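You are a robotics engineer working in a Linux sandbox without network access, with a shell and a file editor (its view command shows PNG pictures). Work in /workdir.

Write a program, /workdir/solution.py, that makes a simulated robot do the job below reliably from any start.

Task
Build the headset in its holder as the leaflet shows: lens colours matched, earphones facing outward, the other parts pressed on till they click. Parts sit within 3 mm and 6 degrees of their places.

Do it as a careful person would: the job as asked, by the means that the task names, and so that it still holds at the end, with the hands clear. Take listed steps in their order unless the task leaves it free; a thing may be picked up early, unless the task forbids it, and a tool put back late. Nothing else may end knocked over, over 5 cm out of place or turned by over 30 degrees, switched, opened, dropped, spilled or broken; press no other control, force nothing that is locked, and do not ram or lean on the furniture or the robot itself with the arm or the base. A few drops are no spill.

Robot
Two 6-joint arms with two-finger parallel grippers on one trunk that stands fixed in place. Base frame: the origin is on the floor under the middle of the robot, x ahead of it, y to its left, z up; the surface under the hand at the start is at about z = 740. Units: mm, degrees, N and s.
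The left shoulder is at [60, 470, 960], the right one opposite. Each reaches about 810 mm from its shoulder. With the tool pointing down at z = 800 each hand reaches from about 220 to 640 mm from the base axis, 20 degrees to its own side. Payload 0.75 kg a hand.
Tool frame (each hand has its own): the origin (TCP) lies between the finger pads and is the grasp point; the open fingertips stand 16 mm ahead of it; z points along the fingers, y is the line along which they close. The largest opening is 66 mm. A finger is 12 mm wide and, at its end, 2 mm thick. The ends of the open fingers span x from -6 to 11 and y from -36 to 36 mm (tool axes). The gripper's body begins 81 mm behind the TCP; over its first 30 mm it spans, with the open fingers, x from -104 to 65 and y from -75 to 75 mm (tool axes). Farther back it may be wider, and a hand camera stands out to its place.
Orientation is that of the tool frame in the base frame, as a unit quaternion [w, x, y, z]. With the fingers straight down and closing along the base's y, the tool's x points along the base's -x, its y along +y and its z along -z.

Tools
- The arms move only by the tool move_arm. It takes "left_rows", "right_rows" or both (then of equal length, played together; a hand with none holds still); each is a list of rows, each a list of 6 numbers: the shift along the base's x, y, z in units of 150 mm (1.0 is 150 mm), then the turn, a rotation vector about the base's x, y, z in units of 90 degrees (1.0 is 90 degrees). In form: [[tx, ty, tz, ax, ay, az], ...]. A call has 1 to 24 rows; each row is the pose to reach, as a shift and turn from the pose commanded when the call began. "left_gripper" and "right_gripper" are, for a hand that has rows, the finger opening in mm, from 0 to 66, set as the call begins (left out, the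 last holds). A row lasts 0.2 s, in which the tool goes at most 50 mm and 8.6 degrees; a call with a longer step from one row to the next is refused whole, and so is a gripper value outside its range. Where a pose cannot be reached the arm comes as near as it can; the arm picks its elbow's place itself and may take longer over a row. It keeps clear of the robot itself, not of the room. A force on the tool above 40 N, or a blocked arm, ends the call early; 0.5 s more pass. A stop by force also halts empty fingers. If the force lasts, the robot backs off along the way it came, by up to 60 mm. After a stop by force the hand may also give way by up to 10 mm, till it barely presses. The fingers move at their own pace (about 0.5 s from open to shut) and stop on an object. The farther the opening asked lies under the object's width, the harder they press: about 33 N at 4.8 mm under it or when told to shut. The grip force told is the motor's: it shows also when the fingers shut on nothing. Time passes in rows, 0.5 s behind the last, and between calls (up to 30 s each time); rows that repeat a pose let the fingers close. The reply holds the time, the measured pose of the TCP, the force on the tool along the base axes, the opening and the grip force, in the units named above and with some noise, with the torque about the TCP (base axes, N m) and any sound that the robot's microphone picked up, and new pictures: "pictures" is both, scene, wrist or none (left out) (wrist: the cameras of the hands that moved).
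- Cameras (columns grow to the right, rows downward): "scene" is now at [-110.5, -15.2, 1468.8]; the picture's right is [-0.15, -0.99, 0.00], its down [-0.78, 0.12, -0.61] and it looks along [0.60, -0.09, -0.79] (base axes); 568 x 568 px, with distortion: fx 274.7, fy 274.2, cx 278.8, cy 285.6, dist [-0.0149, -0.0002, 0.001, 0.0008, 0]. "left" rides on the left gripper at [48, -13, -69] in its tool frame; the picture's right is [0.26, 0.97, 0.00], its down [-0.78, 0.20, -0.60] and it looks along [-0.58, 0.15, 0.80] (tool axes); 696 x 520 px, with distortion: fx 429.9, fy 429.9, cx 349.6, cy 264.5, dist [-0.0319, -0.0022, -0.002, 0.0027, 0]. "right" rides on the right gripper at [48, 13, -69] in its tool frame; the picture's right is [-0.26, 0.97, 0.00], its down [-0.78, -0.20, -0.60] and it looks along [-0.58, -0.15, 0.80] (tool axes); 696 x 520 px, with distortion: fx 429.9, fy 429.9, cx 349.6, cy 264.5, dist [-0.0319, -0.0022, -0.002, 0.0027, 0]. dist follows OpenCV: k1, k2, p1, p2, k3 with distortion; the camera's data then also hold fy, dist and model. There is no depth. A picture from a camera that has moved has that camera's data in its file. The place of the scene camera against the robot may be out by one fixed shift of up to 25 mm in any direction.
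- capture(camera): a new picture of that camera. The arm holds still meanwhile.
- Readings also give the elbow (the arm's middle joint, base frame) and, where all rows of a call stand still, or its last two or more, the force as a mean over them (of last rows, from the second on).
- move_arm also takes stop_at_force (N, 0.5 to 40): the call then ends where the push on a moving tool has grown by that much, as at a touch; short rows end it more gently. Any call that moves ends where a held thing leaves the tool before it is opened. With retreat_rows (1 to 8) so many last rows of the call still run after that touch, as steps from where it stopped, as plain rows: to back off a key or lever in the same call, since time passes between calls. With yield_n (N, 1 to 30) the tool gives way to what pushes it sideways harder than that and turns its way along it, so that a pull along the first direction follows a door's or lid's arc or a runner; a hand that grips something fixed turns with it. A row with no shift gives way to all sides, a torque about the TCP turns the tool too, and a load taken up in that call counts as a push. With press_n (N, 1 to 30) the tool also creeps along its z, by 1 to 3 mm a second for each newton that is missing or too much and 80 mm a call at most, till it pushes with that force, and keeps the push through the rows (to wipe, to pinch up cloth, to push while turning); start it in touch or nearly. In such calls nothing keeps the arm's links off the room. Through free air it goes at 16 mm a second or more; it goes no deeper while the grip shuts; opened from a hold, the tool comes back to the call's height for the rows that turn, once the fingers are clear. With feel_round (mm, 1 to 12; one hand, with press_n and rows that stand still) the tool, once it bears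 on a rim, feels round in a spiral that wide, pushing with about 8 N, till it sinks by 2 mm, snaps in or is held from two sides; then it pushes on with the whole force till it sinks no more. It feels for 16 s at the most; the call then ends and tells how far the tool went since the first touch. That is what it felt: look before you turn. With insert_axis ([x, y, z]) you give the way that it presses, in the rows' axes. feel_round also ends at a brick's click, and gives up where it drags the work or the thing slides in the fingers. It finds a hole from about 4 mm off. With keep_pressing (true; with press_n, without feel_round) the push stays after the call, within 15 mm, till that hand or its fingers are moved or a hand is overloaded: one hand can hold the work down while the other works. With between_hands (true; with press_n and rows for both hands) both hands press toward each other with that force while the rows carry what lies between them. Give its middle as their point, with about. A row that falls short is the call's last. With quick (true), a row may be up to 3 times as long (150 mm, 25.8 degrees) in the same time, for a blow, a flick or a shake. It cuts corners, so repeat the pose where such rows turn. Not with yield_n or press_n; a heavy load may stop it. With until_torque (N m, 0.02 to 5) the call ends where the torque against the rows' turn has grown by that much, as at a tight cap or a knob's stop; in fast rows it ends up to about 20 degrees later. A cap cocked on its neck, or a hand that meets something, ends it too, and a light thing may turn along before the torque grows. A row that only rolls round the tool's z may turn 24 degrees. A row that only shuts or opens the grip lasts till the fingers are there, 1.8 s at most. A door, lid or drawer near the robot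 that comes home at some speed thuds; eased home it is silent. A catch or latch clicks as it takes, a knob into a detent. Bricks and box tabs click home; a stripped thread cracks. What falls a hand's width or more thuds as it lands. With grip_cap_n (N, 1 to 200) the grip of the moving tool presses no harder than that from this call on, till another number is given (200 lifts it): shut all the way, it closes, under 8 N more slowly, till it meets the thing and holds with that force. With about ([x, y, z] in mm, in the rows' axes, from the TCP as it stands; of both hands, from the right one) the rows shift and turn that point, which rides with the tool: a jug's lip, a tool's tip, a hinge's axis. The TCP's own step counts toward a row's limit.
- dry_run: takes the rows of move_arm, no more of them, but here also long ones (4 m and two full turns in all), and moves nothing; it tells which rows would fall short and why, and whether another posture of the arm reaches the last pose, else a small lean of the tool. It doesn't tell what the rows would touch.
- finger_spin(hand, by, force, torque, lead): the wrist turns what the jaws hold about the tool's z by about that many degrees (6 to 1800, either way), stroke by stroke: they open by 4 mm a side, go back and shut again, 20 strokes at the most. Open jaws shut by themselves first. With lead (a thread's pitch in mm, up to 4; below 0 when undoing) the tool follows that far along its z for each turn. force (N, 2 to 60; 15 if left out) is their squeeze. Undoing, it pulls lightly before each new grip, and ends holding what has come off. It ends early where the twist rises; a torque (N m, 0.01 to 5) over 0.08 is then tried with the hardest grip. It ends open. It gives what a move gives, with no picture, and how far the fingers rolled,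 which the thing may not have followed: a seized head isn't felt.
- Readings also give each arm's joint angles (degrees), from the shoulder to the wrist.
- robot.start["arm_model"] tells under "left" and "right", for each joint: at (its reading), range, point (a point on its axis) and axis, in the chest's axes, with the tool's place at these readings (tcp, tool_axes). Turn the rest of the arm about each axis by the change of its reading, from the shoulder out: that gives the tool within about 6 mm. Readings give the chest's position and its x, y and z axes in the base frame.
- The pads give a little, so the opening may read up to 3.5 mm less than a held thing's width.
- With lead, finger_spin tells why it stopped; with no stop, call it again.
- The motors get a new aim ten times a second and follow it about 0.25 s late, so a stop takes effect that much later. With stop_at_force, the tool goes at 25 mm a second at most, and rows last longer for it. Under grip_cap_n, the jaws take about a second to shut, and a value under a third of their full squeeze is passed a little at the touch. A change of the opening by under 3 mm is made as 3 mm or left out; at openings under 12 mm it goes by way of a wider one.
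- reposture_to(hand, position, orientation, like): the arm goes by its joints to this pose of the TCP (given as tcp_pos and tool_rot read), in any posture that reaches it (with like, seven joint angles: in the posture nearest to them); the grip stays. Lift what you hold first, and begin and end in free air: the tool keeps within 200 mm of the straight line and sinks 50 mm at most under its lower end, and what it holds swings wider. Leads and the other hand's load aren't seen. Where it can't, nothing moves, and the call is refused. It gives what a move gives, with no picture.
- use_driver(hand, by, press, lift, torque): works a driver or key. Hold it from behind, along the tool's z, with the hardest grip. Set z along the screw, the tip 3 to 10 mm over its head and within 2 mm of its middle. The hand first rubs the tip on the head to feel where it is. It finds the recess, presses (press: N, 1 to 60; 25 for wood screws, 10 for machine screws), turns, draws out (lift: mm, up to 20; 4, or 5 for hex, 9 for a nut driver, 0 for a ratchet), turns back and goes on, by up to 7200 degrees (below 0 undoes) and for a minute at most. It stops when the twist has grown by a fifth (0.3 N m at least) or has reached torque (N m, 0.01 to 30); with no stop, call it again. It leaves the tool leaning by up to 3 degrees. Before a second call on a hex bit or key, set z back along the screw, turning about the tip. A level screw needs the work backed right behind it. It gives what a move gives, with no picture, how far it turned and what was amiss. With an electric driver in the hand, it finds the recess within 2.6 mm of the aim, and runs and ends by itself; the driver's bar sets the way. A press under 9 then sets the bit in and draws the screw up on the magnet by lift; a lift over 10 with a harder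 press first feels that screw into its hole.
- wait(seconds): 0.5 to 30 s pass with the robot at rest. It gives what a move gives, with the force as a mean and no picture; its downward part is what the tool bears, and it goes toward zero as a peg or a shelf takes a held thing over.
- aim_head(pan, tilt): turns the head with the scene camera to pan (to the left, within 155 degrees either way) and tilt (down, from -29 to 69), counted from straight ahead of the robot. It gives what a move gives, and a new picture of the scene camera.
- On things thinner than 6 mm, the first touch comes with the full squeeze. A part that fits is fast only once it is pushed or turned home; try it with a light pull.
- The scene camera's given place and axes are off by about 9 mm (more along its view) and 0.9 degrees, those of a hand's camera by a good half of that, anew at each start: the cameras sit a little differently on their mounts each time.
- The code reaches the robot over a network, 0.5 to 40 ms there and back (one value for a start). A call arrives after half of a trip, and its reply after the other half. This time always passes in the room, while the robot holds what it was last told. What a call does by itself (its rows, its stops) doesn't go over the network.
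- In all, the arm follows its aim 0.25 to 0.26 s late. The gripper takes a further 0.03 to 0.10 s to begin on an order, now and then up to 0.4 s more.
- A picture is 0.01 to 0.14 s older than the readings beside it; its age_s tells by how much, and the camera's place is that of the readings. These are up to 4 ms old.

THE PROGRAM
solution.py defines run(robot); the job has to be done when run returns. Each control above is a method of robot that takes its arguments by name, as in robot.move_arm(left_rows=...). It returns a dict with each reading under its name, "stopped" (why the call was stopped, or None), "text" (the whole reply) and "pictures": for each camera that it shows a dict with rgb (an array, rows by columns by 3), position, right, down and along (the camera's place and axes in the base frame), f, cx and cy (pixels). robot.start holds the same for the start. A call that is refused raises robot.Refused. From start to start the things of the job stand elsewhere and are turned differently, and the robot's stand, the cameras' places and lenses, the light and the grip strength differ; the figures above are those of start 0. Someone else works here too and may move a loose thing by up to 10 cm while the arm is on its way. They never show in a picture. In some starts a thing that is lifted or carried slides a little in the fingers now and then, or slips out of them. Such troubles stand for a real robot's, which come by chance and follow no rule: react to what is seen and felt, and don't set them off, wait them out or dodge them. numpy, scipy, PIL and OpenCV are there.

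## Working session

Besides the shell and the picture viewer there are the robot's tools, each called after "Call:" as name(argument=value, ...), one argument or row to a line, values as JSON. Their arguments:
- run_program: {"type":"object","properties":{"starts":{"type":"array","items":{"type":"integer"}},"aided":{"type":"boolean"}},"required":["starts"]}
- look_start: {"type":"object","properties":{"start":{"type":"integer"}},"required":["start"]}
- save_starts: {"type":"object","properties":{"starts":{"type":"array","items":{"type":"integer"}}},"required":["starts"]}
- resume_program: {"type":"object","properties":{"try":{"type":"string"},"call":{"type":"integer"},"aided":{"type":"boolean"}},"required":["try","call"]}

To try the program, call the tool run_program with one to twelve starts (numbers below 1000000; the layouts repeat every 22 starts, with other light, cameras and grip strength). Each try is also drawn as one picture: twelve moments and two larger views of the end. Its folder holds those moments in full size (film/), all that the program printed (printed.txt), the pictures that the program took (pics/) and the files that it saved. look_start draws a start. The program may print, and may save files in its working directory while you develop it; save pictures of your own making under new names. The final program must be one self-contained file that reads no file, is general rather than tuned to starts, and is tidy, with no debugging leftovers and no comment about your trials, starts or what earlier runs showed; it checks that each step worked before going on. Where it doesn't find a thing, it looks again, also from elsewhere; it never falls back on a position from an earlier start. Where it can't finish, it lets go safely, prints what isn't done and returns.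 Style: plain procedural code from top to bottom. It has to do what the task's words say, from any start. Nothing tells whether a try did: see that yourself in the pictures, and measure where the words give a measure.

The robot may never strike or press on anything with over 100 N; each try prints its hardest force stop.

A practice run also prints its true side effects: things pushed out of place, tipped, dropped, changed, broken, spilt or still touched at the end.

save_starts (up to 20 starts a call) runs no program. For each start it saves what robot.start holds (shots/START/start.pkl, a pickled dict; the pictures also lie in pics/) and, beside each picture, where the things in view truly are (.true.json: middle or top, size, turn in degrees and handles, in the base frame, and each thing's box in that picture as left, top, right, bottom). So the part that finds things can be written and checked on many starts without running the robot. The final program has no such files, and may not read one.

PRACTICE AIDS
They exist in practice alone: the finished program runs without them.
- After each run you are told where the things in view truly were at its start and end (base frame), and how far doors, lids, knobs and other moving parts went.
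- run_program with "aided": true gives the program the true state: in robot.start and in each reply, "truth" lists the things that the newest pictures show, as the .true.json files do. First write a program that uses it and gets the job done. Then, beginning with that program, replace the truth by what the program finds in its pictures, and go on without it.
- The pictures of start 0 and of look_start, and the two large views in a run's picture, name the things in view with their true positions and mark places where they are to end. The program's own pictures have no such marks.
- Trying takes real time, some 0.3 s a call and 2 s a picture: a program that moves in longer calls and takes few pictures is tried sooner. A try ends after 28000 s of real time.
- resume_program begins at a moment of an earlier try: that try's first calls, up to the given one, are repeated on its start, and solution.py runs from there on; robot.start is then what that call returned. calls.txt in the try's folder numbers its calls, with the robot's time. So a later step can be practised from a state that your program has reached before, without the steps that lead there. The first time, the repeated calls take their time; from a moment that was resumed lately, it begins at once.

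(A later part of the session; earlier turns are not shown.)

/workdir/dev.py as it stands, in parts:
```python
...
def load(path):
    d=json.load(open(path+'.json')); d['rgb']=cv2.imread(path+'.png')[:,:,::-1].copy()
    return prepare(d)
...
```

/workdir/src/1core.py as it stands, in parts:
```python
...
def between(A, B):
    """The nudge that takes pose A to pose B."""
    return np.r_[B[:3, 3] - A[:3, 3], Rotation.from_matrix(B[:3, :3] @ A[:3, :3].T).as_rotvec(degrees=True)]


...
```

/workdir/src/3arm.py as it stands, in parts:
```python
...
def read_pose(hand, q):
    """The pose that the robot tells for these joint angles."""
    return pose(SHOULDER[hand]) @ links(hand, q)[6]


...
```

```bash
cd /workdir; cat dbg.py e1.py dv.py build.py
```

```text
# ---- development only
import pickle,time,os,traceback
np.set_printoptions(precision=2,suppress=True,linewidth=200)
LOG=[]; NOTE=[]
class Spy:
    def __init__(s,r): s.r=r; s.start=r.start; s.Refused=r.Refused; s.n=0; s.last=r.start; s.keep('start',{},r.start)
    def keep(s,k,a,rep):
        LOG.append(('call',s.n,k,a,{x:(v if x!='pictures' else {c:{y:w for y,w in p.items() if y!='rgb'} for c,p in v.items()}) for x,v in rep.items()},{h:ARM[h].get('aim') for h in ARM}))
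    def __getattr__(s,k):
        def f(**a):
            s.n+=1; rep=getattr(s.r,k)(**a); s.keep(k,a,rep); s.last=rep; return rep
        return f
SPY=[None]
def note(*a):
    NOTE.append(f"[{SPY[0].n} {SPY[0].last.get('clock','')}] "+' '.join(str(x) for x in a))
def small():
    B=copy.deepcopy(BELIEF); B['cov']=B['cov'].astype(np.float32); return B,copy.deepcopy(ARM)
_observe=observe
def observe(view,camera,names):
    st=small(); f=_observe(view,camera,names)
    LOG.append(('observe',SPY[0].n,camera,names,st,f)); note('obs',camera,{k[:14]:round(v,2) for k,v in f.items()}); return f
def finish():
    pickle.dump(LOG,open('log.pkl','wb')); open('notes.txt','w').write('\n'.join(NOTE)+'\n')
def wrap(fn):
    def run(robot):
        SPY[0]=Spy(robot)
        try: fn(SPY[0])
        except Exception: note(traceback.format_exc()); print(traceback.format_exc()[-600:])
        finish()
    return run
def main(robot):
    begin_belief(robot.start)
    print(os.path.exists('/workdir/NOTES.md'),os.getcwd())
    for h in HANDS:
        q=ARM[h]['q']; play(robot,h,steps_along(h,[commanded(h),q-12*np.eye(6)[1],PARKED]))
    r=robot.capture(camera='scene'); note(list(r.keys()))
    v=prepare(r['pictures']['scene']); cam='scene camera'
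    believe(cam,None,v['told'],[15]*3+[1]*3); survey_picture(v,cam)
    sc,B=identify(v,cam,'body',guesses(v,cam,'body',[np.eye(4)])); BELIEF.update(B)
    believe('holder','body',np.eye(4),[.7,.7,.3,.2,.2,.4])
    for n,x in (('left strap arm',-80),('right strap arm',-20)): believe(n,'holder',pose([x,-178,4]),[.3,.3,.2,1,1.5,1.5])
    find_leaflet(v,cam); observe(v,cam,['body','holder'])
    note('body',where('body')[:3,3],BELIEF['pose'].get('leaflet',np.eye(4))[:2].round(2).tolist())
    for h,s in (('left',1),('right',-1)):
        b=where('body')[:3,3]
        turn_to(robot,h,[330,b[1]+s*150,740],330,10)
        for w in (20,44,66):
            grip(robot,h,w); observe(snap(robot,h),h+' camera',[h])
        un=[]
        for d,sl in ((330,30),(230,20),(230,50)):
            if turn_to(robot,h,where('body')[:3,3]+40*Z,d,sl,un): look(robot,h); un.append(where(h+' camera')[:3,2])
            note(h,where('body')[:3,3],BELIEF['joints'][h])
        for x,y in ((330,100),(330,330),(610,330),(610,100)):
            if turn_to(robot,h,[x,b[1]-60+s*y,740],340,25): look(robot,h)
            else: note('no view',x,y)
        park(robot,h)
    LOG.append(('end',small()))
    h='right'
    T=pose([440,-120,900])@turn('z',45)@turn('y',150); q0=reading_for(h,T); travel(robot,h,q0,30); note(q0)
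    c0=commanded(h); rng=np.random.default_rng(1)
    def step(tag,cs):
        play(robot,h,cs); LOG.append((tag,cs,ARM[h]['q']))
    for k in range(4): step('same',[c0])
    for a in list(np.arange(0,1.8,.12))+list(np.arange(1.8,-1,-.12)): step('sweep',[c0+a*np.array([.6,1,-1,1,1,1])])
    for k in range(8):
        qt=q0+rng.normal(size=6)*[.3,.4,.6,.5,.5,.5]; c=qt-sag(h,qt)
        for it in range(3):
            s=np.sign(qt-ARM[h]['q'])*FRICTION
            LOG.append(('target',qt)); step('servo',[c+s,c+s,c+s,c] if k%2 else [c+s,c+s])
    for p,yaw in (((238,-53,760),0),((238,-53,760),90),((215,-53,760),0),((215,-53,760),90),((260,-53,760),90),((280,-53,760),90),((238,-53,760),67),((238,-53,760),180),((170,-53,900),0),((260,-300,760),90),((238,-300,760),0)):
        T=pose(p)@turn('z',yaw)@turn('y',180); A=ARM[h]['aim']; M=pose(40*Z+(900-p[2])*Z)@T
        rows=[(between(A,x)/[150,150,150,90,90,90]).tolist() for x in (M,T)]
        note('dry',p,yaw,robot.r.dry_run(right_rows=rows)['text'][:260])
    for h,o in (('left','right'),):
        for sl,un in ((80,[]),(45,[X]),(80,[Y])):
            if turn_to(robot,h,apply(where(o),[0,0,-80]),330,sl,un): look(robot,h)
run=wrap(main)
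import build
from lib import *
import lib,pickle,json,time
from dev import draw,tile
np.set_printoptions(precision=2,suppress=True,linewidth=190)
def shot(s):
    d=pickle.load(open(f'shots/{s}/start.pkl','rb')); T={}
    for c in ['scene','left','right']:
        for t in json.load(open(f'shots/{s}/pics/000_{c}.true.json'))['things']: T[(t['name'],tuple(t['centre']))]=t
    return d,list(T.values())
def overlay(view,cam,names=None,sc=1,crop=None):
    members,scene,up=scene_of(cam)
    e=outline(view,scene,up,[i for i,n in enumerate(members) if n and (names is None or n in names)],5)
    tr=None
    if len(e['pixels']):
        s,a=edge_matches(view,e,3); tr=pull(s,a,np.zeros(len(s)),1)[1]
    im=draw(view,e,sc,tr,crop)
    return im[::-1,::-1].copy() if cam=='scene camera' else im
def featim(view,rot=True):
    f=view['features']; im=f@np.array([[0,160,0],[255,255,255],[255,0,0],[0,128,255]],np.float32)+(1-view['free'])[...,None]*[60,0,60]
    im=np.clip(im,0,255).astype(np.uint8)
    return im[::-1,::-1].copy() if rot else im
import glob,sys
src='\n\n'.join(open(f).read() for f in sorted(glob.glob('/workdir/src/[0-9]*.py')))
open('/workdir/lib.py','w').write(src)
if len(sys.argv)>1:
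    open('/workdir/solution.py','w').write(src+''.join('\n\n'+open(f).read() for f in sys.argv[1:] if f!='final'))
```

Call:
run_program(
  starts=[0,1,2,3,8,18],
  aided=true,
)

```text
start 0: the program ran to its end; ended at 130 s after 133 calls; force stops 0; side effects: none; picture: runs/008_start0/film.png
truly, at the start (base frame, mm): earphone middle [572.0, -159.0, 758.0], turned 63.0 degrees; earphone middle [314.0, -343.0, 758.0], turned 162.0 degrees; nose guard middle [361.0, -223.0, 747.0], turned 111.0 degrees; blue lens barrel middle [518.0, 152.0, 753.0], turned 31.0 degrees; orange lens barrel middle [330.0, -45.0, 753.0], turned 179.0 degrees; blue lens ring middle [381.0, 231.0, 745.0], turned -108.0 degrees; orange lens ring middle [238.0, -53.0, 745.0], turned -36.0 degrees; face cushion middle [372.0, 78.0, 759.0], turned -161.0 degrees; strap arm middle [367.0, -293.0, 808.0], turned 0.0 degrees; strap arm middle [427.0, -293.0, 808.0], turned 0.0 degrees; head band middle [545.0, -463.0, 761.0], turned -12.0 degrees; strap dial middle [523.0, -277.0, 747.0], turned -167.0 degrees; headset body middle [447.0, -115.0, 777.0], turned -90.0 degrees; leaflet middle [757.0, -48.0, 873.0], turned -97.0 degrees
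truly, at the end (base frame, mm): earphone middle [572.0, -159.0, 758.0], turned 63.0 degrees; earphone middle [314.0, -343.0, 758.0], turned 162.0 degrees; blue lens barrel middle [518.0, 152.0, 753.0], turned 31.0 degrees; orange lens ring middle [238.0, -53.0, 745.0], turned -36.0 degrees; face cushion middle [372.0, 78.0, 759.0], turned -161.0 degrees; strap arm middle [367.0, -293.0, 808.0], turned 0.0 degrees; strap arm middle [427.0, -293.0, 808.0], turned 0.0 degrees; head band middle [545.0, -463.0, 761.0], turned -12.0 degrees; strap dial middle [523.0, -277.0, 747.0], turned -167.0 degrees; headset body middle [447.0, -115.0, 777.0], turned -90.0 degrees; leaflet middle [757.0, -48.0, 873.0], turned -97.0 degrees
True /workdir/runs/008_start0

start 1: the program ran to its end; ended at 132 s after 133 calls; force stops 0; side effects: none; picture: runs/008_start1/film.png
truly, at the start (base frame, mm): earphone middle [364.0, -168.0, 758.0], turned 169.0 degrees; earphone middle [342.0, 148.0, 758.0], turned 103.0 degrees; nose guard middle [649.0, 144.0, 747.0], turned 149.0 degrees; blue lens barrel middle [368.0, 400.0, 753.0], turned -13.0 degrees; orange lens barrel middle [348.0, 210.0, 753.0], turned 101.0 degrees; blue lens ring middle [698.0, 312.0, 745.0], turned 62.0 degrees; orange lens ring middle [414.0, 70.0, 745.0], turned -116.0 degrees; face cushion middle [505.0, 315.0, 759.0], turned 23.0 degrees; strap arm middle [467.0, -93.0, 808.0], turned 0.0 degrees; strap arm middle [527.0, -93.0, 808.0], turned 0.0 degrees; head band middle [608.0, -265.0, 761.0], turned -107.0 degrees; strap dial middle [380.0, -72.0, 747.0], turned 125.0 degrees; headset body middle [547.0, 85.0, 777.0], turned -90.0 degrees
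truly, at the end (base frame, mm): nose guard middle [649.0, 144.0, 747.0], turned 149.0 degrees; blue lens ring middle [698.0, 312.0, 745.0], turned 62.0 degrees; orange lens ring middle [414.0, 70.0, 745.0], turned -116.0 degrees; face cushion middle [505.0, 315.0, 759.0], turned 23.0 degrees; strap arm middle [467.0, -93.0, 808.0], turned 0.0 degrees; strap arm middle [527.0, -93.0, 808.0], turned 0.0 degrees; head band middle [608.0, -265.0, 761.0], turned -107.0 degrees; headset body middle [547.0, 85.0, 777.0], turned -90.0 degrees; short divider middle [607.0, -480.0, 766.0], turned -90.0 degrees; short divider middle [647.0, -480.0, 766.0], turned -90.0 degrees; leaflet middle [859.0, 21.0, 873.0], turned -106.0 degrees
True /workdir/runs/008_start1

start 2: the program ran to its end; ended at 135 s after 133 calls; force stops 0; side effects: none; picture: runs/008_start2/film.png
truly, at the start (base frame, mm): earphone middle [448.0, -373.0, 758.0], turned 10.0 degrees; earphone middle [337.0, -417.0, 758.0], turned -110.0 degrees; nose guard middle [394.0, -74.0, 747.0], turned -19.0 degrees; blue lens barrel middle [364.0, -5.0, 753.0], turned -45.0 degrees; orange lens barrel middle [290.0, 25.0, 753.0], turned -110.0 degrees; blue lens ring middle [381.0, -135.0, 745.0], turned -68.0 degrees; orange lens ring middle [293.0, -44.0, 745.0], turned -86.0 degrees; face cushion middle [595.0, 156.0, 759.0], turned 32.0 degrees; strap arm middle [417.0, -293.0, 808.0], turned 0.0 degrees; strap arm middle [477.0, -293.0, 808.0], turned 0.0 degrees; head band middle [534.0, -424.0, 761.0], turned 98.0 degrees; strap dial middle [311.0, -270.0, 747.0], turned 61.0 degrees; headset body middle [497.0, -115.0, 777.0], turned -90.0 degrees; leaflet middle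 [765.0, -249.0, 873.0], turned -74.0 degrees
truly, at the end (base frame, mm): earphone middle [448.0, -373.0, 758.0], turned 10.0 degrees; earphone middle [337.0, -417.0, 758.0], turned -110.0 degrees; face cushion middle [595.0, 156.0, 759.0], turned 32.0 degrees; strap arm middle [417.0, -293.0, 808.0], turned 0.0 degrees; strap arm middle [477.0, -293.0, 808.0], turned 0.0 degrees; head band middle [534.0, -424.0, 761.0], turned 98.0 degrees; strap dial middle [311.0, -270.0, 747.0], turned 61.0 degrees; headset body middle [497.0, -115.0, 777.0], turned -90.0 degrees; leaflet middle [765.0, -249.0, 873.0], turned -74.0 degrees
True /workdir/runs/008_start2

start 3: the program ran to its end; ended at 129 s after 133 calls; force stops 0; side effects: none; picture: runs/008_start3/film.png
truly, at the start (base frame, mm): earphone middle [616.0, -142.0, 758.0], turned -154.0 degrees; earphone middle [323.0, -118.0, 758.0], turned 77.0 degrees; nose guard middle [632.0, -208.0, 747.0], turned -161.0 degrees; blue lens barrel middle [309.0, 89.0, 753.0], turned 43.0 degrees; orange lens barrel middle [533.0, 84.0, 753.0], turned 12.0 degrees; blue lens ring middle [615.0, -41.0, 745.0], turned 24.0 degrees; orange lens ring middle [331.0, -295.0, 745.0], turned 78.0 degrees; face cushion middle [510.0, 209.0, 759.0], turned 160.0 degrees; strap arm middle [417.0, -243.0, 808.0], turned 0.0 degrees; strap arm middle [477.0, -243.0, 808.0], turned 0.0 degrees; head band middle [631.0, -355.0, 761.0], turned 44.0 degrees; strap dial middle [362.0, -188.0, 747.0], turned 95.0 degrees; headset body middle [497.0, -65.0, 777.0], turned -90.0 degrees; short divider middle [557.0, -630.0, 766.0], turned -90.0 degrees; short divider middle [597.0, -630.0, 766.0], turned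 -90.0 degrees
truly, at the end (base frame, mm): earphone middle [616.0, -142.0, 758.0], turned -154.0 degrees; nose guard middle [632.0, -208.0, 747.0], turned -161.0 degrees; orange lens barrel middle [533.0, 84.0, 753.0], turned 12.0 degrees; blue lens ring middle [615.0, -41.0, 745.0], turned 24.0 degrees; orange lens ring middle [331.0, -295.0, 745.0], turned 78.0 degrees; face cushion middle [510.0, 209.0, 759.0], turned 160.0 degrees; strap arm middle [417.0, -243.0, 808.0], turned 0.0 degrees; strap arm middle [477.0, -243.0, 808.0], turned 0.0 degrees; head band middle [631.0, -355.0, 761.0], turned 44.0 degrees; headset body middle [497.0, -65.0, 777.0], turned -90.0 degrees; leaflet middle [807.0, -1.0, 873.0], turned -97.0 degrees
True /workdir/runs/008_start3

start 8: the program ran to its end; ended at 129 s after 133 calls; force stops 0; side effects: none; picture: runs/008_start8/film.png
truly, at the start (base frame, mm): earphone middle [349.0, -229.0, 758.0], turned -9.0 degrees; earphone middle [409.0, -308.0, 758.0], turned 124.0 degrees; nose guard middle [387.0, -143.0, 749.0], turned 97.0 degrees; blue lens barrel middle [350.0, 351.0, 753.0], turned -160.0 degrees; orange lens barrel middle [358.0, 147.0, 753.0], turned -57.0 degrees; blue lens ring middle [371.0, 46.0, 745.0], turned -147.0 degrees; orange lens ring middle [284.0, -76.0, 745.0], turned 127.0 degrees; face cushion middle [493.0, 306.0, 759.0], turned 180.0 degrees; strap arm middle [417.0, -143.0, 808.0], turned 0.0 degrees; strap arm middle [477.0, -143.0, 808.0], turned 0.0 degrees; head band middle [639.0, -187.0, 761.0], turned -9.0 degrees; strap dial middle [548.0, 192.0, 747.0], turned -105.0 degrees; headset body middle [497.0, 35.0, 777.0], turned -90.0 degrees
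truly, at the end (base frame, mm): earphone middle [409.0, -308.0, 758.0], turned 124.0 degrees; face cushion middle [493.0, 306.0, 759.0], turned 180.0 degrees; strap arm middle [417.0, -143.0, 808.0], turned 0.0 degrees; strap arm middle [477.0, -143.0, 808.0], turned 0.0 degrees; head band middle [639.0, -187.0, 761.0], turned -9.0 degrees; strap dial middle [548.0, 192.0, 747.0], turned -105.0 degrees; headset body middle [497.0, 35.0, 777.0], turned -90.0 degrees; leaflet middle [780.0, 114.0, 873.0], turned -101.0 degrees; short divider middle [557.0, -530.0, 766.0], turned -90.0 degrees
True /workdir/runs/008_start8

start 18: the program ran to its end; ended at 131 s after 133 calls; force stops 0; side effects: none; picture: runs/008_start18/film.png
truly, at the start (base frame, mm): earphone middle [348.0, -22.0, 758.0], turned 124.0 degrees; earphone middle [307.0, 147.0, 758.0], turned -99.0 degrees; nose guard middle [625.0, 72.0, 747.0], turned 126.0 degrees; blue lens barrel middle [333.0, 394.0, 753.0], turned -177.0 degrees; orange lens barrel middle [577.0, 283.0, 753.0], turned -22.0 degrees; blue lens ring middle [320.0, 305.0, 745.0], turned -135.0 degrees; orange lens ring middle [297.0, -128.0, 745.0], turned 77.0 degrees; face cushion middle [451.0, 293.0, 759.0], turned 119.0 degrees; strap arm middle [417.0, -93.0, 808.0], turned 0.0 degrees; strap arm middle [477.0, -93.0, 808.0], turned 0.0 degrees; head band middle [572.0, -237.0, 761.0], turned 66.0 degrees; strap dial middle [431.0, -270.0, 747.0], turned -138.0 degrees; headset body middle [497.0, 85.0, 777.0], turned -90.0 degrees
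truly, at the end (base frame, mm): earphone middle [348.0, -22.0, 758.0], turned 124.0 degrees; earphone middle [307.0, 147.0, 758.0], turned -99.0 degrees; nose guard middle [625.0, 72.0, 747.0], turned 126.0 degrees; blue lens barrel middle [333.0, 394.0, 753.0], turned -177.0 degrees; orange lens barrel middle [577.0, 283.0, 753.0], turned -22.0 degrees; blue lens ring middle [320.0, 305.0, 745.0], turned -135.0 degrees; face cushion middle [451.0, 293.0, 759.0], turned 119.0 degrees; strap arm middle [410.0, -93.0, 808.0], turned 0.0 degrees; strap arm middle [477.0, -93.0, 808.0], turned 0.0 degrees; head band middle [572.0, -237.0, 761.0], turned 66.0 degrees; strap dial middle [431.0, -270.0, 747.0], turned -138.0 degrees; headset body middle [497.0, 85.0, 777.0], turned -90.0 degrees; leaflet middle [792.0, 37.0, 873.0], turned -84.0 degrees; short divider middle [557.0, -480.0, 766.0], turned -90.0 degrees; short divider middle [597.0, -480.0, 766.0], turned -90.0 degrees; long divider middle [637.0, -480.0, 766.0], turned -90.0 degrees
True /workdir/runs/008_start18
```

```bash
cd /workdir; cut -c1-330 runs/008_start0/notes.txt; ls runs/008_start0/pics | head -60 | tr '\n' ' '
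```

```text
[3 ] ['stopped', 'text', 'taken', 'truth', 'pictures']
[3 ] obs scene camera {'body': 0.8, 'holder': 0.82}
[3 ] body [ 459.83 -112.76  740.  ] [[0.99, 0.1, 0.0, 230.0], [-0.1, 0.99, 0.0, 76.0]]
[6 ] obs left camera {'left': 0.7}
[8 ] obs left camera {'left': 0.72}
[10 ] obs left camera {'left': 0.74}
[12 ] obs left camera {'body': 0.78, 'holder': 0.83, 'left strap arm': 0.77, 'right strap ar': 0.78}
[12 ] left [ 441.38 -115.21  740.  ] [-0.16  0.12  0.13 -0.4   2.08 -0.47]
[14 ] obs left camera {'body': 0.76, 'holder': 0.79}
[14 ] left [ 440.27 -119.09  740.  ] [ 0.26  0.48 -0.64 -0.41  2.13  0.74]
[16 ] obs left camera {'body': 0.78, 'holder': 0.79}
[16 ] left [ 440.82 -116.5   740.  ] [-0.07  0.42 -0.64 -0.31  2.68 -0.08]
[18 ] obs left camera {'body': 0.79, 'holder': 0.81}
[20 ] obs left camera {}
[22 ] obs left camera {'holder': 0.82}
[24 ] obs left camera {'body': 0.8, 'holder': 0.81}
[28 ] obs right camera {'right': 0.79}
[30 ] obs right camera {'right': 0.77}
[32 ] obs right camera {'right': 0.75}
[34 ] obs right camera {'body': 0.8, 'holder': 0.82, 'right strap ar': 0.79, 'left strap arm': 0.75}
[34 ] right [ 442.12 -116.95  740.  ] [ 0.79  0.    0.06 -2.74  0.82  1.56]
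[36 ] obs right camera {'body': 0.73, 'holder': 0.78, 'left strap arm': 0.72, 'right strap ar': 0.79}
[36 ] right [ 442.98 -115.74  740.  ] [ 0.78  0.43 -0.98 -2.65  1.66  1.66]
[38 ] obs right camera {'body': 0.75, 'holder': 0.73}
[38 ] right [ 442.08 -114.88  740.  ] [ 0.81  0.2  -0.26 -2.12  0.98  1.38]
[40 ] obs right camera {'holder': 0.79, 'body': 0.79, 'right strap ar': 0.55, 'left strap arm': 0.66}
[42 ] obs right camera {'left strap arm': 0.81, 'holder': 0.83}
[44 ] obs right camera {}
[46 ] obs right camera {'holder': 0.72, 'right strap ar': 0.38}
[48 61.9] [ 41.    19.41 100.52   5.88  29.13  -7.12]
[116 121.5] dry (238, -53, 760) 0 every row is in reach
[116 121.5] dry (238, -53, 760) 90 right hand would fall short: row 2 (row 2: the arm would meet the robot's body; short by 6.0 mm and 0.0 degrees; no clear posture reaches the last pose from here; it does with the tool turned by [-11.0, 11.0, 0.0] degrees about the base axes)
[116 121.5] dry (215, -53, 760) 0 right hand would fall short: row 2 (row 2: the arm would meet the robot's body; short by 7.0 mm and 0.0 degrees; no clear posture reaches the last pose from here; it does with the tool turned by [0.0, 15.0, 0.0] degrees about the base axes)
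[116 121.5] dry (215, -53, 760) 90 right hand would fall short: row 2 (row 2: the arm would meet the robot's body; short by 45.0 mm and 0.0 degrees; no clear posture reaches the last pose from here; it does with the tool turned by [-11.0, 11.0, 0.0] degrees about the base axes)
[116 121.5] dry (260, -53, 760) 90 every row is in reach
[116 121.5] dry (280, -53, 760) 90 every row is in reach
[116 121.5] dry (238, -53, 760) 67 right hand would fall short: row 2 (row 2: the arm would meet the robot's body; short by 6.0 mm and 0.0 degrees; no clear posture reaches the last pose from here; it does with the tool turned by [-6.0, 14.0, 0.0] degrees about the base axes)
[116 121.5] dry (238, -53, 760) 180 every row is in reach
[116 121.5] dry (170, -53, 900) 0 every row is in reach
[116 121.5] dry (260, -300, 760) 90 every row is in reach
[116 121.5] dry (238, -300, 760) 0 every row is in reach
[118 ] obs left camera {'body': 0.78, 'holder': 0.81, 'left strap arm': 0.69, 'right strap ar': 0.71}
[120 ] obs left camera {'body': 0.8, 'holder': 0.81}
[122 ] obs left camera {'body': 0.77, 'right strap ar': 0.75, 'left strap arm': 0.62}
000_left.json 000_left.png 000_right.json 000_right.png 000_scene.json 000_scene.png 004_scene.json 004_scene.png 008_left.json 008_left.png 010_left.json 010_left.png 012_left.json 012_left.png 014_left.json 014_left.png 017_left.json 017_left.png 019_left.json 019_left.png 021_left.json 021_left.png 024_left.json 024_left.png 026_left.json 026_left.png 028_left.json 028_left.png 033_right.json 033_right.png 035_right.json 035_right.png 038_right.json 038_right.png 040_right.json 040_right.png 043_right.json 043_right.png 045_right.json 045_right.png 048_right.json 048_right.png 050_right.json 050_right.png 052_right.json 052_right.png 055_right.json 055_right.png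 150_left.json 150_left.png 152_left.json 152_left.png 155_left.json 155_left.png 
```

View /workdir/runs/008_start18/film.png

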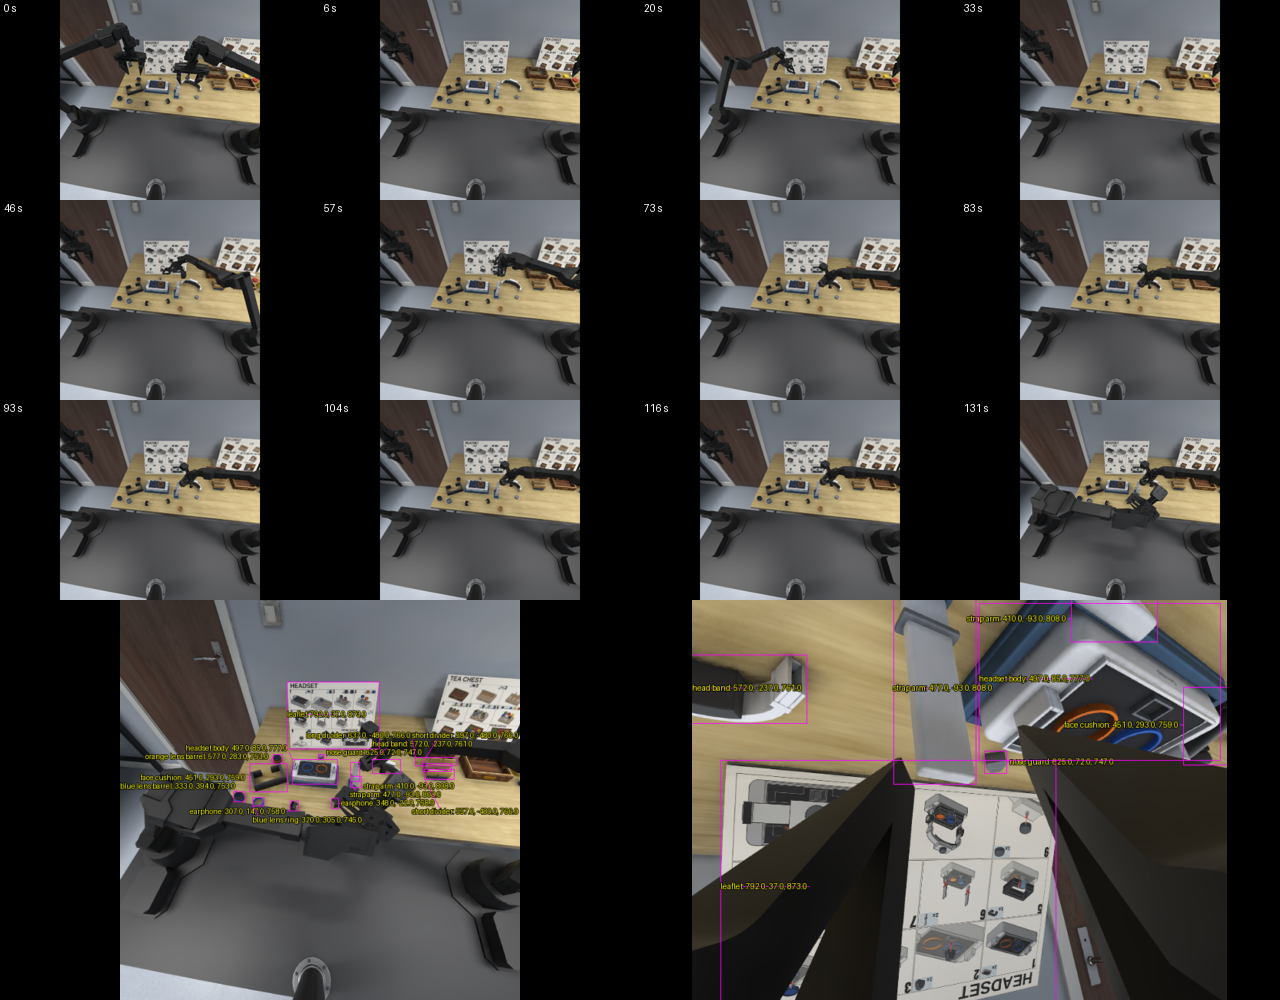

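```bash
cd /workdir; for s in 1 2 3 8 18; do echo == $s; grep -v dry runs/008_start$s/notes.txt | cut -c1-170 | grep -v "'left': 0.[6-9]\|'right': 0.[6-9]" | awk '/ body \[/ || /\] (left|right) / || /no view/ || /0\.[0-4]/' | grep -v "^\[[0-9]* \] obs.*{'body': 0.[78].*'holder': 0.[78][0-9]*}"; done
```

```text
== 1
[3 ] body [559.88  97.31 740.  ] [[0.97, 0.24, 0.0, 225.0], [-0.24, 0.97, 0.0, -44.0]]
[12 ] obs left camera {'body': 0.8, 'holder': 0.84, 'right strap ar': 0.55, 'left strap arm': 0.0}
[12 ] left [555.38  83.7  740.  ] [-0.44 -0.18 -0.31  2.32 -2.12  0.19]
[14 ] left [555.77  82.35 740.  ] [-1.04  0.42 -0.9   3.22 -1.34 -1.47]
[16 ] left [556.21  83.78 740.  ] [-1.14  0.18 -0.61  3.16 -1.46 -1.81]
[34 ] right [552.35  80.55 740.  ] [-0.05  0.11 -0.06 -1.99  0.09  0.02]
[36 ] right [551.71  80.88 740.  ] [ 0.22  0.34 -0.53 -2.23  0.23  0.52]
[38 ] right [551.81  81.4  740.  ] [ 0.13  0.21 -0.47 -1.83  0.19  0.27]
[48 62.5] [ 42.09  19.4  100.42   4.71  30.07  -5.18]
== 2
[3 ] body [ 518.17 -104.65  740.  ] [[0.96, -0.28, 0.0, 195.0], [0.28, 0.96, 0.0, -180.0]]
[12 ] left [ 499.77 -120.62  740.  ] [-0.44 -0.12 -0.34  2.74 -1.29 -0.84]
[14 ] left [ 500.97 -122.1   740.  ] [-0.31  0.22 -0.67  2.58 -1.45 -0.59]
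[16 ] obs left camera {'body': 0.77, 'holder': 0.76, 'right strap ar': 0.54, 'left strap arm': 0.33}
[16 ] left [ 500.38 -122.42  740.  ] [-0.3   0.31 -0.72  2.66 -1.38 -0.48]
[34 ] right [ 496.92 -123.4   740.  ] [ 0.92  0.06  0.06 -5.37  0.7  -1.67]
[36 ] right [ 496.73 -123.34  740.  ] [ 0.67  0.17  0.11 -5.01  0.84 -2.02]
[38 ] obs right camera {'body': 0.77, 'holder': 0.83, 'left strap arm': 0.69, 'right strap ar': 0.37}
[38 ] right [ 498.29 -122.76  740.  ] [ 0.52 -0.1  -0.01 -4.78  0.88 -2.33]
[48 64.9] [ 41.31  19.27 100.46   8.11  29.21  -3.22]
[122 ] obs left camera {'body': 0.76, 'right strap ar': 0.71, 'holder': 0.82, 'left strap arm': 0.38}
== 3
[3 ] body [504.15 -59.92 740.  ] [[0.99, 0.1, 0.0, 230.0], [-0.1, 0.99, 0.0, 76.0]]
[12 ] left [498.47 -68.1  740.  ] [-0.58 -0.11 -0.08  2.27 -0.57  1.78]
[14 ] left [501.43 -70.26 740.  ] [-0.12  0.47 -0.92  1.54 -0.8   3.08]
[16 ] left [501.17 -68.76 740.  ] [-0.3   0.28 -1.    1.62 -0.33  2.72]
[34 ] right [504.59 -67.05 740.  ] [ 0.32  0.08 -0.08 -2.29 -1.86  1.16]
[36 ] right [503.84 -65.62 740.01] [ 0.7   0.27 -0.76 -2.39 -1.51  1.81]
[38 ] right [504.18 -66.39 740.  ] [ 0.55  0.44 -0.56 -2.45 -1.53  1.5 ]
== 8
[3 ] body [494.33  33.47 740.  ] [[0.98, 0.21, 0.0, 205.0], [-0.21, 0.98, 0.0, 100.0]]
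[12 ] obs left camera {'body': 0.79, 'holder': 0.78, 'left strap arm': 0.19}
[12 ] left [496.5   33.33 740.  ] [ 0.46 -0.03 -0.04 -0.96 -0.36 -2.13]
[14 ] left [497.01  30.97 740.  ] [ 0.6   0.2  -0.56 -0.92 -0.19 -1.78]
[16 ] left [497.36  33.88 740.  ] [ 0.35  0.09 -0.32 -1.03 -0.04 -2.4 ]
[34 ] right [500.81  38.86 740.  ] [-0.71 -0.17 -0.06  2.96 -1.37  2.24]
[36 ] right [501.34  39.49 740.  ] [-0.68  0.16 -0.46  2.89 -1.25  2.26]
[38 ] right [501.36  39.68 740.  ] [-0.6   0.05 -0.44  2.77 -1.35  2.36]
[48 62.8] [ 42.86  19.7  100.5   -0.37  31.51  -7.03]
== 18
[3 ] body [516.06  91.19 740.  ] [[0.99, -0.1, 0.0, 220.0], [0.1, 0.99, 0.0, -60.0]]
[12 ] left [502.69  80.78 740.  ] [-0.45  0.01 -0.2   2.1  -1.27  0.02]
[14 ] left [500.12  81.6  740.  ] [-0.6   0.04 -0.33  2.31 -0.62 -0.12]
[16 ] left [500.94  81.51 740.  ] [-0.62  0.12 -0.17  2.37 -0.93 -0.34]
[34 ] right [501.01  79.66 739.99] [-0.03  0.19  0.06 -2.91  0.52  3.15]
[36 ] right [499.71  80.19 739.99] [ 0.45  0.61 -0.72 -3.28  0.83  4.02]
[38 ] right [499.62  80.49 739.99] [ 0.34  0.63 -0.56 -2.9   0.77  3.74]
[118 ] obs left camera {'holder': 0.8, 'right strap ar': 0.78, 'left strap arm': 0.09}
[120 ] obs left camera {'body': 0.8, 'holder': 0.83, 'right strap ar': 0.76, 'left strap arm': 0.1}
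[122 ] obs left camera {'left strap arm': 0.8, 'right strap ar': 0.41}
```

```bash
cd /workdir; cat > an1.py <<'E'
from dv import *
import sys
for s in sys.argv[1:]:
    L=pickle.load(open(f'runs/008_start{s}/log.pkl','rb'))
    print('start',s)
    sw=[e for e in L if e[0] in('same','sweep')]
    c0=sw[0][1][0]
    if s==sys.argv[1]:
      for e in sw: print(e[0],(e[1][0]-c0),e[2]-sw[0][2], )
    qt=None;k=0
    for e in L:
        if e[0]=='target': qt=e[1]
        if e[0]=='servo':
            d=between(read_pose('right',qt),read_pose('right',e[2]))
            print(len(e[1]),e[2]-qt,d[:3])
E
OMP_NUM_THREADS=1 python3 an1.py 0
```

```text
Traceback (most recent call last):
  File "/workdir/an1.py", line 1, in <module>
    from dv import *
  File "/workdir/dv.py", line 1, in <module>
    import build
  File "/workdir/build.py", line 5, in <module>
    open('/workdir/solution.py','w').write(src+''.join('\n\n'+open(f).read() for f in sys.argv[1:] if f!='final'))
                                               ~~~~~~~^^^^^^^^^^^^^^^^^^^^^^^^^^^^^^^^^^^^^^^^^^^^^^^^^^^^^^^^^^^
  File "/workdir/build.py", line 5, in <genexpr>
    open('/workdir/solution.py','w').write(src+''.join('\n\n'+open(f).read() for f in sys.argv[1:] if f!='final'))
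                                                              ~~~~^^^
FileNotFoundError: [Errno 2] No such file or directory: '0'
```

```bash
cd /workdir; sed -i "s/^if len(sys.argv)>1:/if __name__=='__main__' and len(sys.argv)>1:/" build.py; OMP_NUM_THREADS=1 python3 an1.py 0 2
```

```text
start 0
same [0. 0. 0. 0. 0. 0.] [0. 0. 0. 0. 0. 0.]
same [0. 0. 0. 0. 0. 0.] [ 0.   -0.   -0.01 -0.01 -0.04 -0.  ]
same [0. 0. 0. 0. 0. 0.] [ 0.01  0.02 -0.05 -0.01 -0.04  0.  ]
same [0. 0. 0. 0. 0. 0.] [ 0.01  0.04 -0.1  -0.01 -0.01  0.  ]
sweep [0. 0. 0. 0. 0. 0.] [ 0.02  0.05 -0.1  -0.01 -0.02  0.01]
sweep [ 0.07  0.12 -0.12  0.12  0.12  0.12] [ 0.03  0.11 -0.1  -0.   -0.11  0.01]
sweep [ 0.14  0.24 -0.24  0.24  0.24  0.24] [ 0.02  0.16 -0.16  0.06 -0.38 -0.03]
sweep [ 0.22  0.36 -0.36  0.36  0.36  0.36] [ 0.08  0.3  -0.2   0.06 -0.16  0.17]
sweep [ 0.29  0.48 -0.48  0.48  0.48  0.48] [ 0.09  0.45 -0.3   0.57 -0.15  0.12]
sweep [ 0.36  0.6  -0.6   0.6   0.6   0.6 ] [ 0.09  0.5  -0.35  0.7  -0.12  0.14]
sweep [ 0.43  0.72 -0.72  0.72  0.72  0.72] [ 0.09  0.67 -0.67  0.68  0.38  0.23]
sweep [ 0.5   0.84 -0.84  0.84  0.84  0.84] [ 0.24  0.8  -0.71  0.65  0.36  0.59]
sweep [ 0.58  0.96 -0.96  0.96  0.96  0.96] [ 0.36  0.78 -0.72  1.03  0.37  0.76]
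sweep [ 0.65  1.08 -1.08  1.08  1.08  1.08] [ 0.38  0.82 -0.78  1.19  0.37  0.71]
sweep [ 0.72  1.2  -1.2   1.2   1.2   1.2 ] [ 0.45  0.89 -0.77  1.19  0.28  0.73]
sweep [ 0.79  1.32 -1.32  1.32  1.32  1.32] [ 0.57  1.18 -0.91  1.17  0.56  1.09]
sweep [ 0.86  1.44 -1.44  1.44  1.44  1.44] [ 0.71  1.18 -0.88  1.07  0.56  1.29]
sweep [ 0.94  1.56 -1.56  1.56  1.56  1.56] [ 0.72  1.3  -0.94  1.55  0.52  1.3 ]
sweep [ 1.01  1.68 -1.68  1.68  1.68  1.68] [ 0.82  1.47 -1.21  1.46  0.99  1.58]
sweep [ 1.08  1.8  -1.8   1.8   1.8   1.8 ] [ 0.96  1.56 -1.29  1.35  0.98  1.79]
sweep [ 1.08  1.8  -1.8   1.8   1.8   1.8 ] [ 0.97  1.56 -1.3   1.36  0.98  1.79]
sweep [ 1.01  1.68 -1.68  1.68  1.68  1.68] [ 0.98  1.57 -1.33  1.36  0.98  1.79]
sweep [ 0.94  1.56 -1.56  1.56  1.56  1.56] [ 0.97  1.58 -1.38  1.38  1.21  1.79]
sweep [ 0.86  1.44 -1.44  1.44  1.44  1.44] [ 0.95  1.6  -1.42  1.36  0.86  1.5 ]
sweep [ 0.79  1.32 -1.32  1.32  1.32  1.32] [ 0.95  1.6  -1.42  1.57  0.81  1.09]
sweep [ 0.72  1.2  -1.2   1.2   1.2   1.2 ] [ 0.95  1.61 -1.41  0.88  0.82  1.2 ]
sweep [ 0.65  1.08 -1.08  1.08  1.08  1.08] [ 0.95  1.61 -1.42  0.75  0.83  1.3 ]
sweep [ 0.58  0.96 -0.96  0.96  0.96  0.96] [ 0.96  1.58 -1.38  0.76  0.35  1.21]
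sweep [ 0.5   0.84 -0.84  0.84  0.84  0.84] [ 0.94  1.57 -1.34  0.77  0.3   1.2 ]
sweep [ 0.43  0.72 -0.72  0.72  0.72  0.72] [ 0.83  1.56 -1.31  0.9   0.27  0.82]
sweep [ 0.36  0.6  -0.6   0.6   0.6   0.6 ] [ 0.81  1.54 -1.21  0.48  0.08  0.72]
sweep [ 0.29  0.48 -0.48  0.48  0.48  0.48] [ 0.68  1.55 -1.15  0.77 -0.14  0.33]
sweep [ 0.22  0.36 -0.36  0.36  0.36  0.36] [ 0.6   1.51 -1.1   0.37 -0.02  0.21]
sweep [ 0.14  0.24 -0.24  0.24  0.24  0.24] [ 0.6   1.49 -1.07  0.31 -0.01  0.24]
sweep [ 0.07  0.12 -0.12  0.12  0.12  0.12] [ 0.4   1.36 -0.71  0.5  -0.16 -0.31]
sweep [0. 0. 0. 0. 0. 0.] [ 0.3   1.35 -0.72  0.4  -0.23 -0.45]
sweep [-0.07 -0.12  0.12 -0.12 -0.12 -0.12] [ 0.28  1.15 -0.55 -0.11 -0.52 -0.48]
sweep [-0.14 -0.24  0.24 -0.24 -0.24 -0.24] [ 0.18  1.07 -0.55 -0.04 -0.54 -0.5 ]
sweep [-0.22 -0.36  0.36 -0.36 -0.36 -0.36] [ 0.2   0.85 -0.38 -0.03 -0.48 -0.59]
sweep [-0.29 -0.48  0.48 -0.48 -0.48 -0.48] [ 0.18  0.59  0.01 -0.53 -0.94 -0.59]
sweep [-0.36 -0.6   0.6  -0.6  -0.6  -0.6 ] [ 0.17  0.55  0.09 -0.53 -0.96 -0.59]
sweep [-0.43 -0.72  0.72 -0.72 -0.72 -0.72] [-0.    0.5   0.11 -0.52 -0.93 -0.78]
sweep [-0.5  -0.84  0.84 -0.84 -0.84 -0.84] [-0.01  0.3   0.31 -0.9  -1.23 -0.9 ]
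sweep [-0.58 -0.96  0.96 -0.96 -0.96 -0.96] [-0.02  0.15  0.38 -0.93 -1.19 -0.88]
2 [-0.02 -0.02  0.3   0.12  0.02 -0.09] [-1.32 -1.09 -1.66]
2 [-0.   -0.03  0.24  0.21 -0.12  0.25] [-0.94 -0.4  -1.03]
2 [ 0.08  0.03  0.21 -0.58 -0.12  0.22] [-0.51 -0.81 -1.41]
4 [ 0.14  0.08 -0.05  0.18 -0.34 -0.05] [0.   1.89 0.24]
4 [ 0.09  0.12 -0.08  0.29  0.14 -0.24] [-0.91  0.94 -0.74]
4 [ 0.1   0.11  0.07 -0.1  -0.26  0.15] [-0.25  0.61 -1.05]
2 [-0.03  0.21  0.23  0.26 -0.05 -0.18] [-1.09 -0.7  -3.18]
2 [ 0.02  0.13  0.19 -0.55 -0.03  0.5 ] [-0.33 -1.34 -2.39]
2 [ 0.02  0.11  0.19 -0.08 -0.04 -0.05] [-0.83 -0.62 -2.09]
4 [ 0.04  0.14 -0.09 -0.4  -0.01  0.27] [ 0.54 -0.02 -0.66]
4 [ 0.03  0.12 -0.09  0.19 -0.07 -0.17] [ 0.11  0.8  -0.39]
4 [-0.    0.12  0.02  0.07  0.01  0.03] [-0.27 -0.08 -1.18]
2 [ 0.05  0.3   0.06  0.14 -0.16 -0.49] [-0.46  0.42 -2.71]
2 [ 0.04  0.22  0.06 -0.57 -0.02  0.59] [ 0.01 -0.79 -2.43]
2 [ 0.    0.22  0.06 -0.06  0.17  0.31] [-0.79 -0.68 -2.72]
4 [ 0.33  0.23  0.04 -0.22  0.27 -0.01] [-2.8   1.17 -2.81]
4 [ 0.25  0.2   0.   -0.3   0.02  0.52] [-1.44  1.09 -1.94]
4 [-0.01  0.07  0.02  0.12 -0.15 -0.48] [ 0.22  0.22 -0.4 ]
2 [ 0.07  0.27 -0.23 -0.71  0.03 -0.02] [ 0.96  0.17 -1.13]
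2 [ 0.06  0.25 -0.11  0.01 -0.08  0.3 ] [ 0.1   0.79 -1.43]
2 [ 0.09  0.24 -0.06 -0.02  0.18 -0.34] [-0.88  0.34 -2.17]
4 [ 0.17  0.14  0.08  0.11 -0.08 -0.11] [-1.44  1.04 -1.69]
4 [ 0.08  0.14  0.02 -0.21 -0.16  0.21] [-0.07  0.37 -1.12]
4 [ 0.05  0.09  0.08 -0.33 -0.45  0.39] [ 0.72  0.31 -0.63]
start 2
2 [ 0.11  0.12  0.1  -0.67  0.18  0.71] [-0.93 -0.92 -2.12]
2 [-0.16  0.09  0.06  0.47  0.08 -0.29] [-0.05 -0.83 -1.24]
2 [-0.03  0.07  0.04 -0.07  0.04  0.2 ] [-0.09 -0.52 -0.96]
4 [-0.11  0.18 -0.01  0.57 -0.24 -0.64] [ 0.6   0.39 -1.02]
4 [ 0.09  0.16  0.01 -0.02  0.06  0.18] [-0.87  0.31 -1.62]
4 [-0.06  0.12  0.01  0.26 -0.5  -0.52] [ 1.23  0.63 -0.26]
2 [ 0.16  0.28  0.24 -0.44  0.19  0.56] [-2.21 -0.87 -4.51]
2 [-0.03  0.15  0.22  0.1  -0.22 -0.01] [-0.35 -0.62 -2.29]
2 [ 0.04  0.13  0.18 -0.18 -0.03  0.29] [-0.84 -0.66 -2.3 ]
4 [-0.03  0.14 -0.01 -0.24  0.12  0.27] [ 0.06 -0.8  -1.47]
4 [ 0.31  0.12  0.03 -0.42 -0.24  0.25] [-1.1   1.72 -0.95]
4 [-0.06  0.13 -0.01 -0.14 -0.39  0.14] [ 1.49 -0.01 -0.42]
2 [-0.15  0.38  0.01  0.39 -0.03 -0.38] [ 0.29 -0.67 -3.4 ]
2 [ 0.03  0.26 -0.02  0.05  0.07  0.04] [-0.5   0.11 -2.31]
2 [-0.08  0.25 -0.03  0.23 -0.03 -0.15] [ 0.31 -0.21 -1.92]
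4 [ 0.18  0.07  0.05  0.37 -0.04 -0.21] [-1.69  1.52 -0.86]
4 [-0.15  0.01  0.13  0.35 -0.43 -0.22] [ 1.09 -0.3  -0.07]
4 [-0.08  0.01  0.08  0.43 -0.26 -0.32] [ 0.35  0.18 -0.07]
2 [-0.22  0.24  0.12 -0.02 -0.21 -0.02] [ 1.26 -1.71 -2.57]
2 [-0.15  0.17  0.17  0.72 -0.16  0.16] [-0.18 -0.55 -2.22]
2 [ 0.04  0.09  0.14 -0.34  0.03  0.06] [-0.63 -0.75 -1.81]
4 [-0.07  0.15  0.08  0.67 -0.13 -0.31] [-0.4   0.26 -1.53]
4 [-0.06  0.1   0.03 -0.42 -0.11  0.32] [ 0.83 -0.95 -1.02]
4 [ 0.19  0.11  0.   -0.05 -0.32  0.08] [-0.43  1.66 -0.41]
```

```bash
cd /workdir; cat > an1.py <<'E'
from dv import *
import sys
for s in sys.argv[1:]:
    L=pickle.load(open(f'runs/008_start{s}/log.pkl','rb'))
    print('start',s)
    sw=[e for e in L if e[0] in('sweep',)]
    D=[]
    for a,b in zip(sw,sw[1:]):
        dc=between(read_pose('right',a[1][0]),read_pose('right',b[1][0])); dm=between(read_pose('right',a[2]),read_pose('right',b[2]))
        D.append(np.r_[dm,b[2]-a[2]])
        if s==sys.argv[1]: print(dm,b[2]-a[2])
    print(dc)
    D=np.array(D); print(D[4:14].std(0),D[26:].std(0))
E
OMP_NUM_THREADS=1 python3 an1.py 2 0 1 3; grep -n "move_arm" runs/008_start0/calls.txt | sed -n 40,44p | cut -c1-300
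```

```text
start 2
[-0.06 -0.35 -1.11 -0.08  0.07 -0.12] [ 0.01  0.09  0.06 -0.15 -0.06  0.22]
[-1.74  1.13 -0.6  -0.13  0.36 -0.04] [ 0.23  0.08 -0.13 -0.15  0.38  0.46]
[-0.72  1.07 -0.51  0.34  0.38 -0.25] [ 0.03  0.1  -0.04  0.59  0.   -0.02]
[ 0.25  0.52 -0.2   0.    0.01  0.02] [ 0.02  0.11 -0.13  0.    0.03  0.01]
[-1.23  1.65 -1.4  -0.23  0.41 -0.  ] [ 0.24  0.31 -0.36 -0.22  0.48  0.49]
[-0.98  0.86  0.1   0.03  0.04  0.01] [ 0.16 -0.03  0.03 -0.07 -0.01  0.21]
[-0.75  0.97 -0.9   0.31  0.45 -0.3 ] [ 0.02  0.14 -0.04  0.58  0.03  0.04]
[ 0.09  0.15 -0.2  -0.02 -0.02  0.05] [ 0.01  0.04 -0.03  0.   -0.02 -0.06]
[-0.06  1.11 -0.97 -0.27  0.35  0.03] [ 0.1   0.35 -0.52 -0.17  0.6   0.27]
[-0.27  1.46 -0.35  0.15  0.18 -0.11] [ 0.1   0.17 -0.2   0.18  0.04  0.15]
[-0.36  0.82 -0.58  0.24  0.26 -0.19] [ 0.02  0.11 -0.04  0.41 -0.04 -0.  ]
[-0.11  0.48 -0.39 -0.03 -0.03  0.09] [ 0.05  0.08 -0.05 -0.02 -0.03 -0.04]
[-0.96  1.01 -1.08  0.2   0.37 -0.19] [ 0.07  0.14 -0.02  0.43  0.02  0.06]
[-0.01  0.4   0.31 -0.14  0.32 -0.  ] [-0.    0.13 -0.39  0.01  0.6   0.1 ]
[-0.81  1.29 -1.37 -0.11  0.14 -0.03] [ 0.2   0.23 -0.14 -0.21  0.05  0.4 ]
[-0.2   0.37  0.1   0.03  0.01 -0.01] [ 0.05  0.   -0.02 -0.02 -0.    0.08]
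[ 0.2   0.23  0.03  0.07 -0.08 -0.  ] [ 0.01  0.01  0.01  0.02 -0.13 -0.02]
[ 0.05  0.12  0.1   0.06  0.06 -0.06] [-0.01  0.01 -0.03  0.08  0.02  0.01]
[ 1.62  1.28  1.19  0.38 -0.59  0.  ] [ 0.03 -0.01  0.01 -0.01 -0.7  -0.09]
[-0.04 -0.13 -0.1  -0.   -0.   -0.01] [-0.01 -0.01  0.04  0.   -0.03 -0.  ]
[ 0.12 -0.86 -0.97 -0.31 -0.29  0.55] [-0.06  0.03  0.14 -0.08 -0.11 -0.68]
[-0.02 -0.2  -0.03  0.02 -0.04 -0.02] [-0.01 -0.03  0.08 -0.   -0.08 -0.01]
[ 1.12 -1.3  -0.1  -0.42 -0.41  0.33] [-0.07 -0.01  0.   -0.62 -0.01 -0.11]
[-0.02 -0.15  0.03 -0.04  0.02  0.03] [-0.01 -0.01 -0.01  0.    0.06 -0.05]
[ 1.26 -0.64  0.2   0.06 -0.2  -0.03] [-0.14 -0.    0.02  0.01 -0.2  -0.16]
[-0.33 -0.9  -1.03 -0.13  0.03  0.05] [-0.04 -0.    0.19 -0.02 -0.06 -0.11]
[ 0.57 -0.83 -0.16 -0.06 -0.03 -0.01] [-0.11 -0.    0.03 -0.02  0.   -0.1 ]
[ 1.16 -0.74  0.79 -0.27 -0.69  0.33] [ 0.01 -0.12  0.12 -0.75 -0.33  0.02]
[ 0.65 -0.75  0.3   0.02 -0.03 -0.11] [-0.11 -0.05  0.03 -0.   -0.02  0.  ]
[ 0.07 -0.11  0.5   0.02 -0.03 -0.01] [-0.01 -0.06  0.01 -0.    0.02 -0.  ]
[ 1.34 -1.44  0.92 -0.06 -0.23  0.08] [-0.2  -0.12  0.04 -0.06 -0.02 -0.29]
[-0.62 -0.46  0.5  -0.01 -0.02  0.02] [ 0.01 -0.17  0.17 -0.03 -0.    0.01]
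[ 0.41 -1.96 -0.52 -0.31 -0.69  0.29] [-0.02 -0.21  0.55 -0.74 -0.65 -0.03]
[ 0.39 -0.57 -0.2   0.05  0.06 -0.17] [-0.08  0.    0.04  0.05 -0.04  0.06]
[ 0.77 -1.06  0.37  0.02  0.08 -0.1 ] [-0.18 -0.05 -0.02  0.17  0.12 -0.18]
[ 0.93 -1.23  1.69 -0.37 -0.71  0.39] [ 0.   -0.27  0.14 -0.89 -0.16  0.05]
[ 0.07 -0.12  0.44  0.09 -0.03 -0.08] [-0.02 -0.07  0.06  0.04 -0.07  0.03]
[-0.12 -1.21  0.85  0.26 -0.24  0.2 ] [-0.18 -0.33  0.48  0.61 -0.45 -0.87]
[ 0.29 -0.64 -0.16  0.02  0.02 -0.07] [-0.08 -0.02  0.07  0.07 -0.05 -0.06]
[ 0.43 -0.82  0.52 -0.05 -0.21  0.07]
[0.45 0.44 0.52 0.19 0.17 0.12 0.07 0.11 0.18 0.26 0.26 0.16] [0.52 0.5  0.57 0.17 0.29 0.18 0.07 0.1  0.17 0.4  0.21 0.24]
start 0
[ 0.42 -0.8   0.52 -0.05 -0.21  0.08]
[0.4  0.33 0.64 0.17 0.14 0.09 0.06 0.09 0.11 0.19 0.21 0.14] [0.5  0.54 0.55 0.12 0.2  0.12 0.07 0.09 0.13 0.25 0.17 0.16]
start 1
[ 0.44 -0.79  0.52 -0.05 -0.21  0.08]
[0.74 0.57 0.52 0.18 0.22 0.18 0.06 0.09 0.15 0.37 0.17 0.27] [0.43 0.67 0.42 0.19 0.24 0.17 0.09 0.08 0.12 0.36 0.18 0.18]
start 3
[ 0.43 -0.8   0.51 -0.05 -0.21  0.08]
[0.24 0.42 0.42 0.19 0.07 0.1  0.07 0.07 0.08 0.23 0.14 0.12] [0.39 0.32 0.5  0.13 0.14 0.06 0.07 0.09 0.16 0.16 0.25 0.2 ]
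61:61 71.5 s move_arm
62:62 72.2 s move_arm
63:63 73.0 s move_arm
64:64 73.7 s move_arm
65:65 74.4 s move_arm
```

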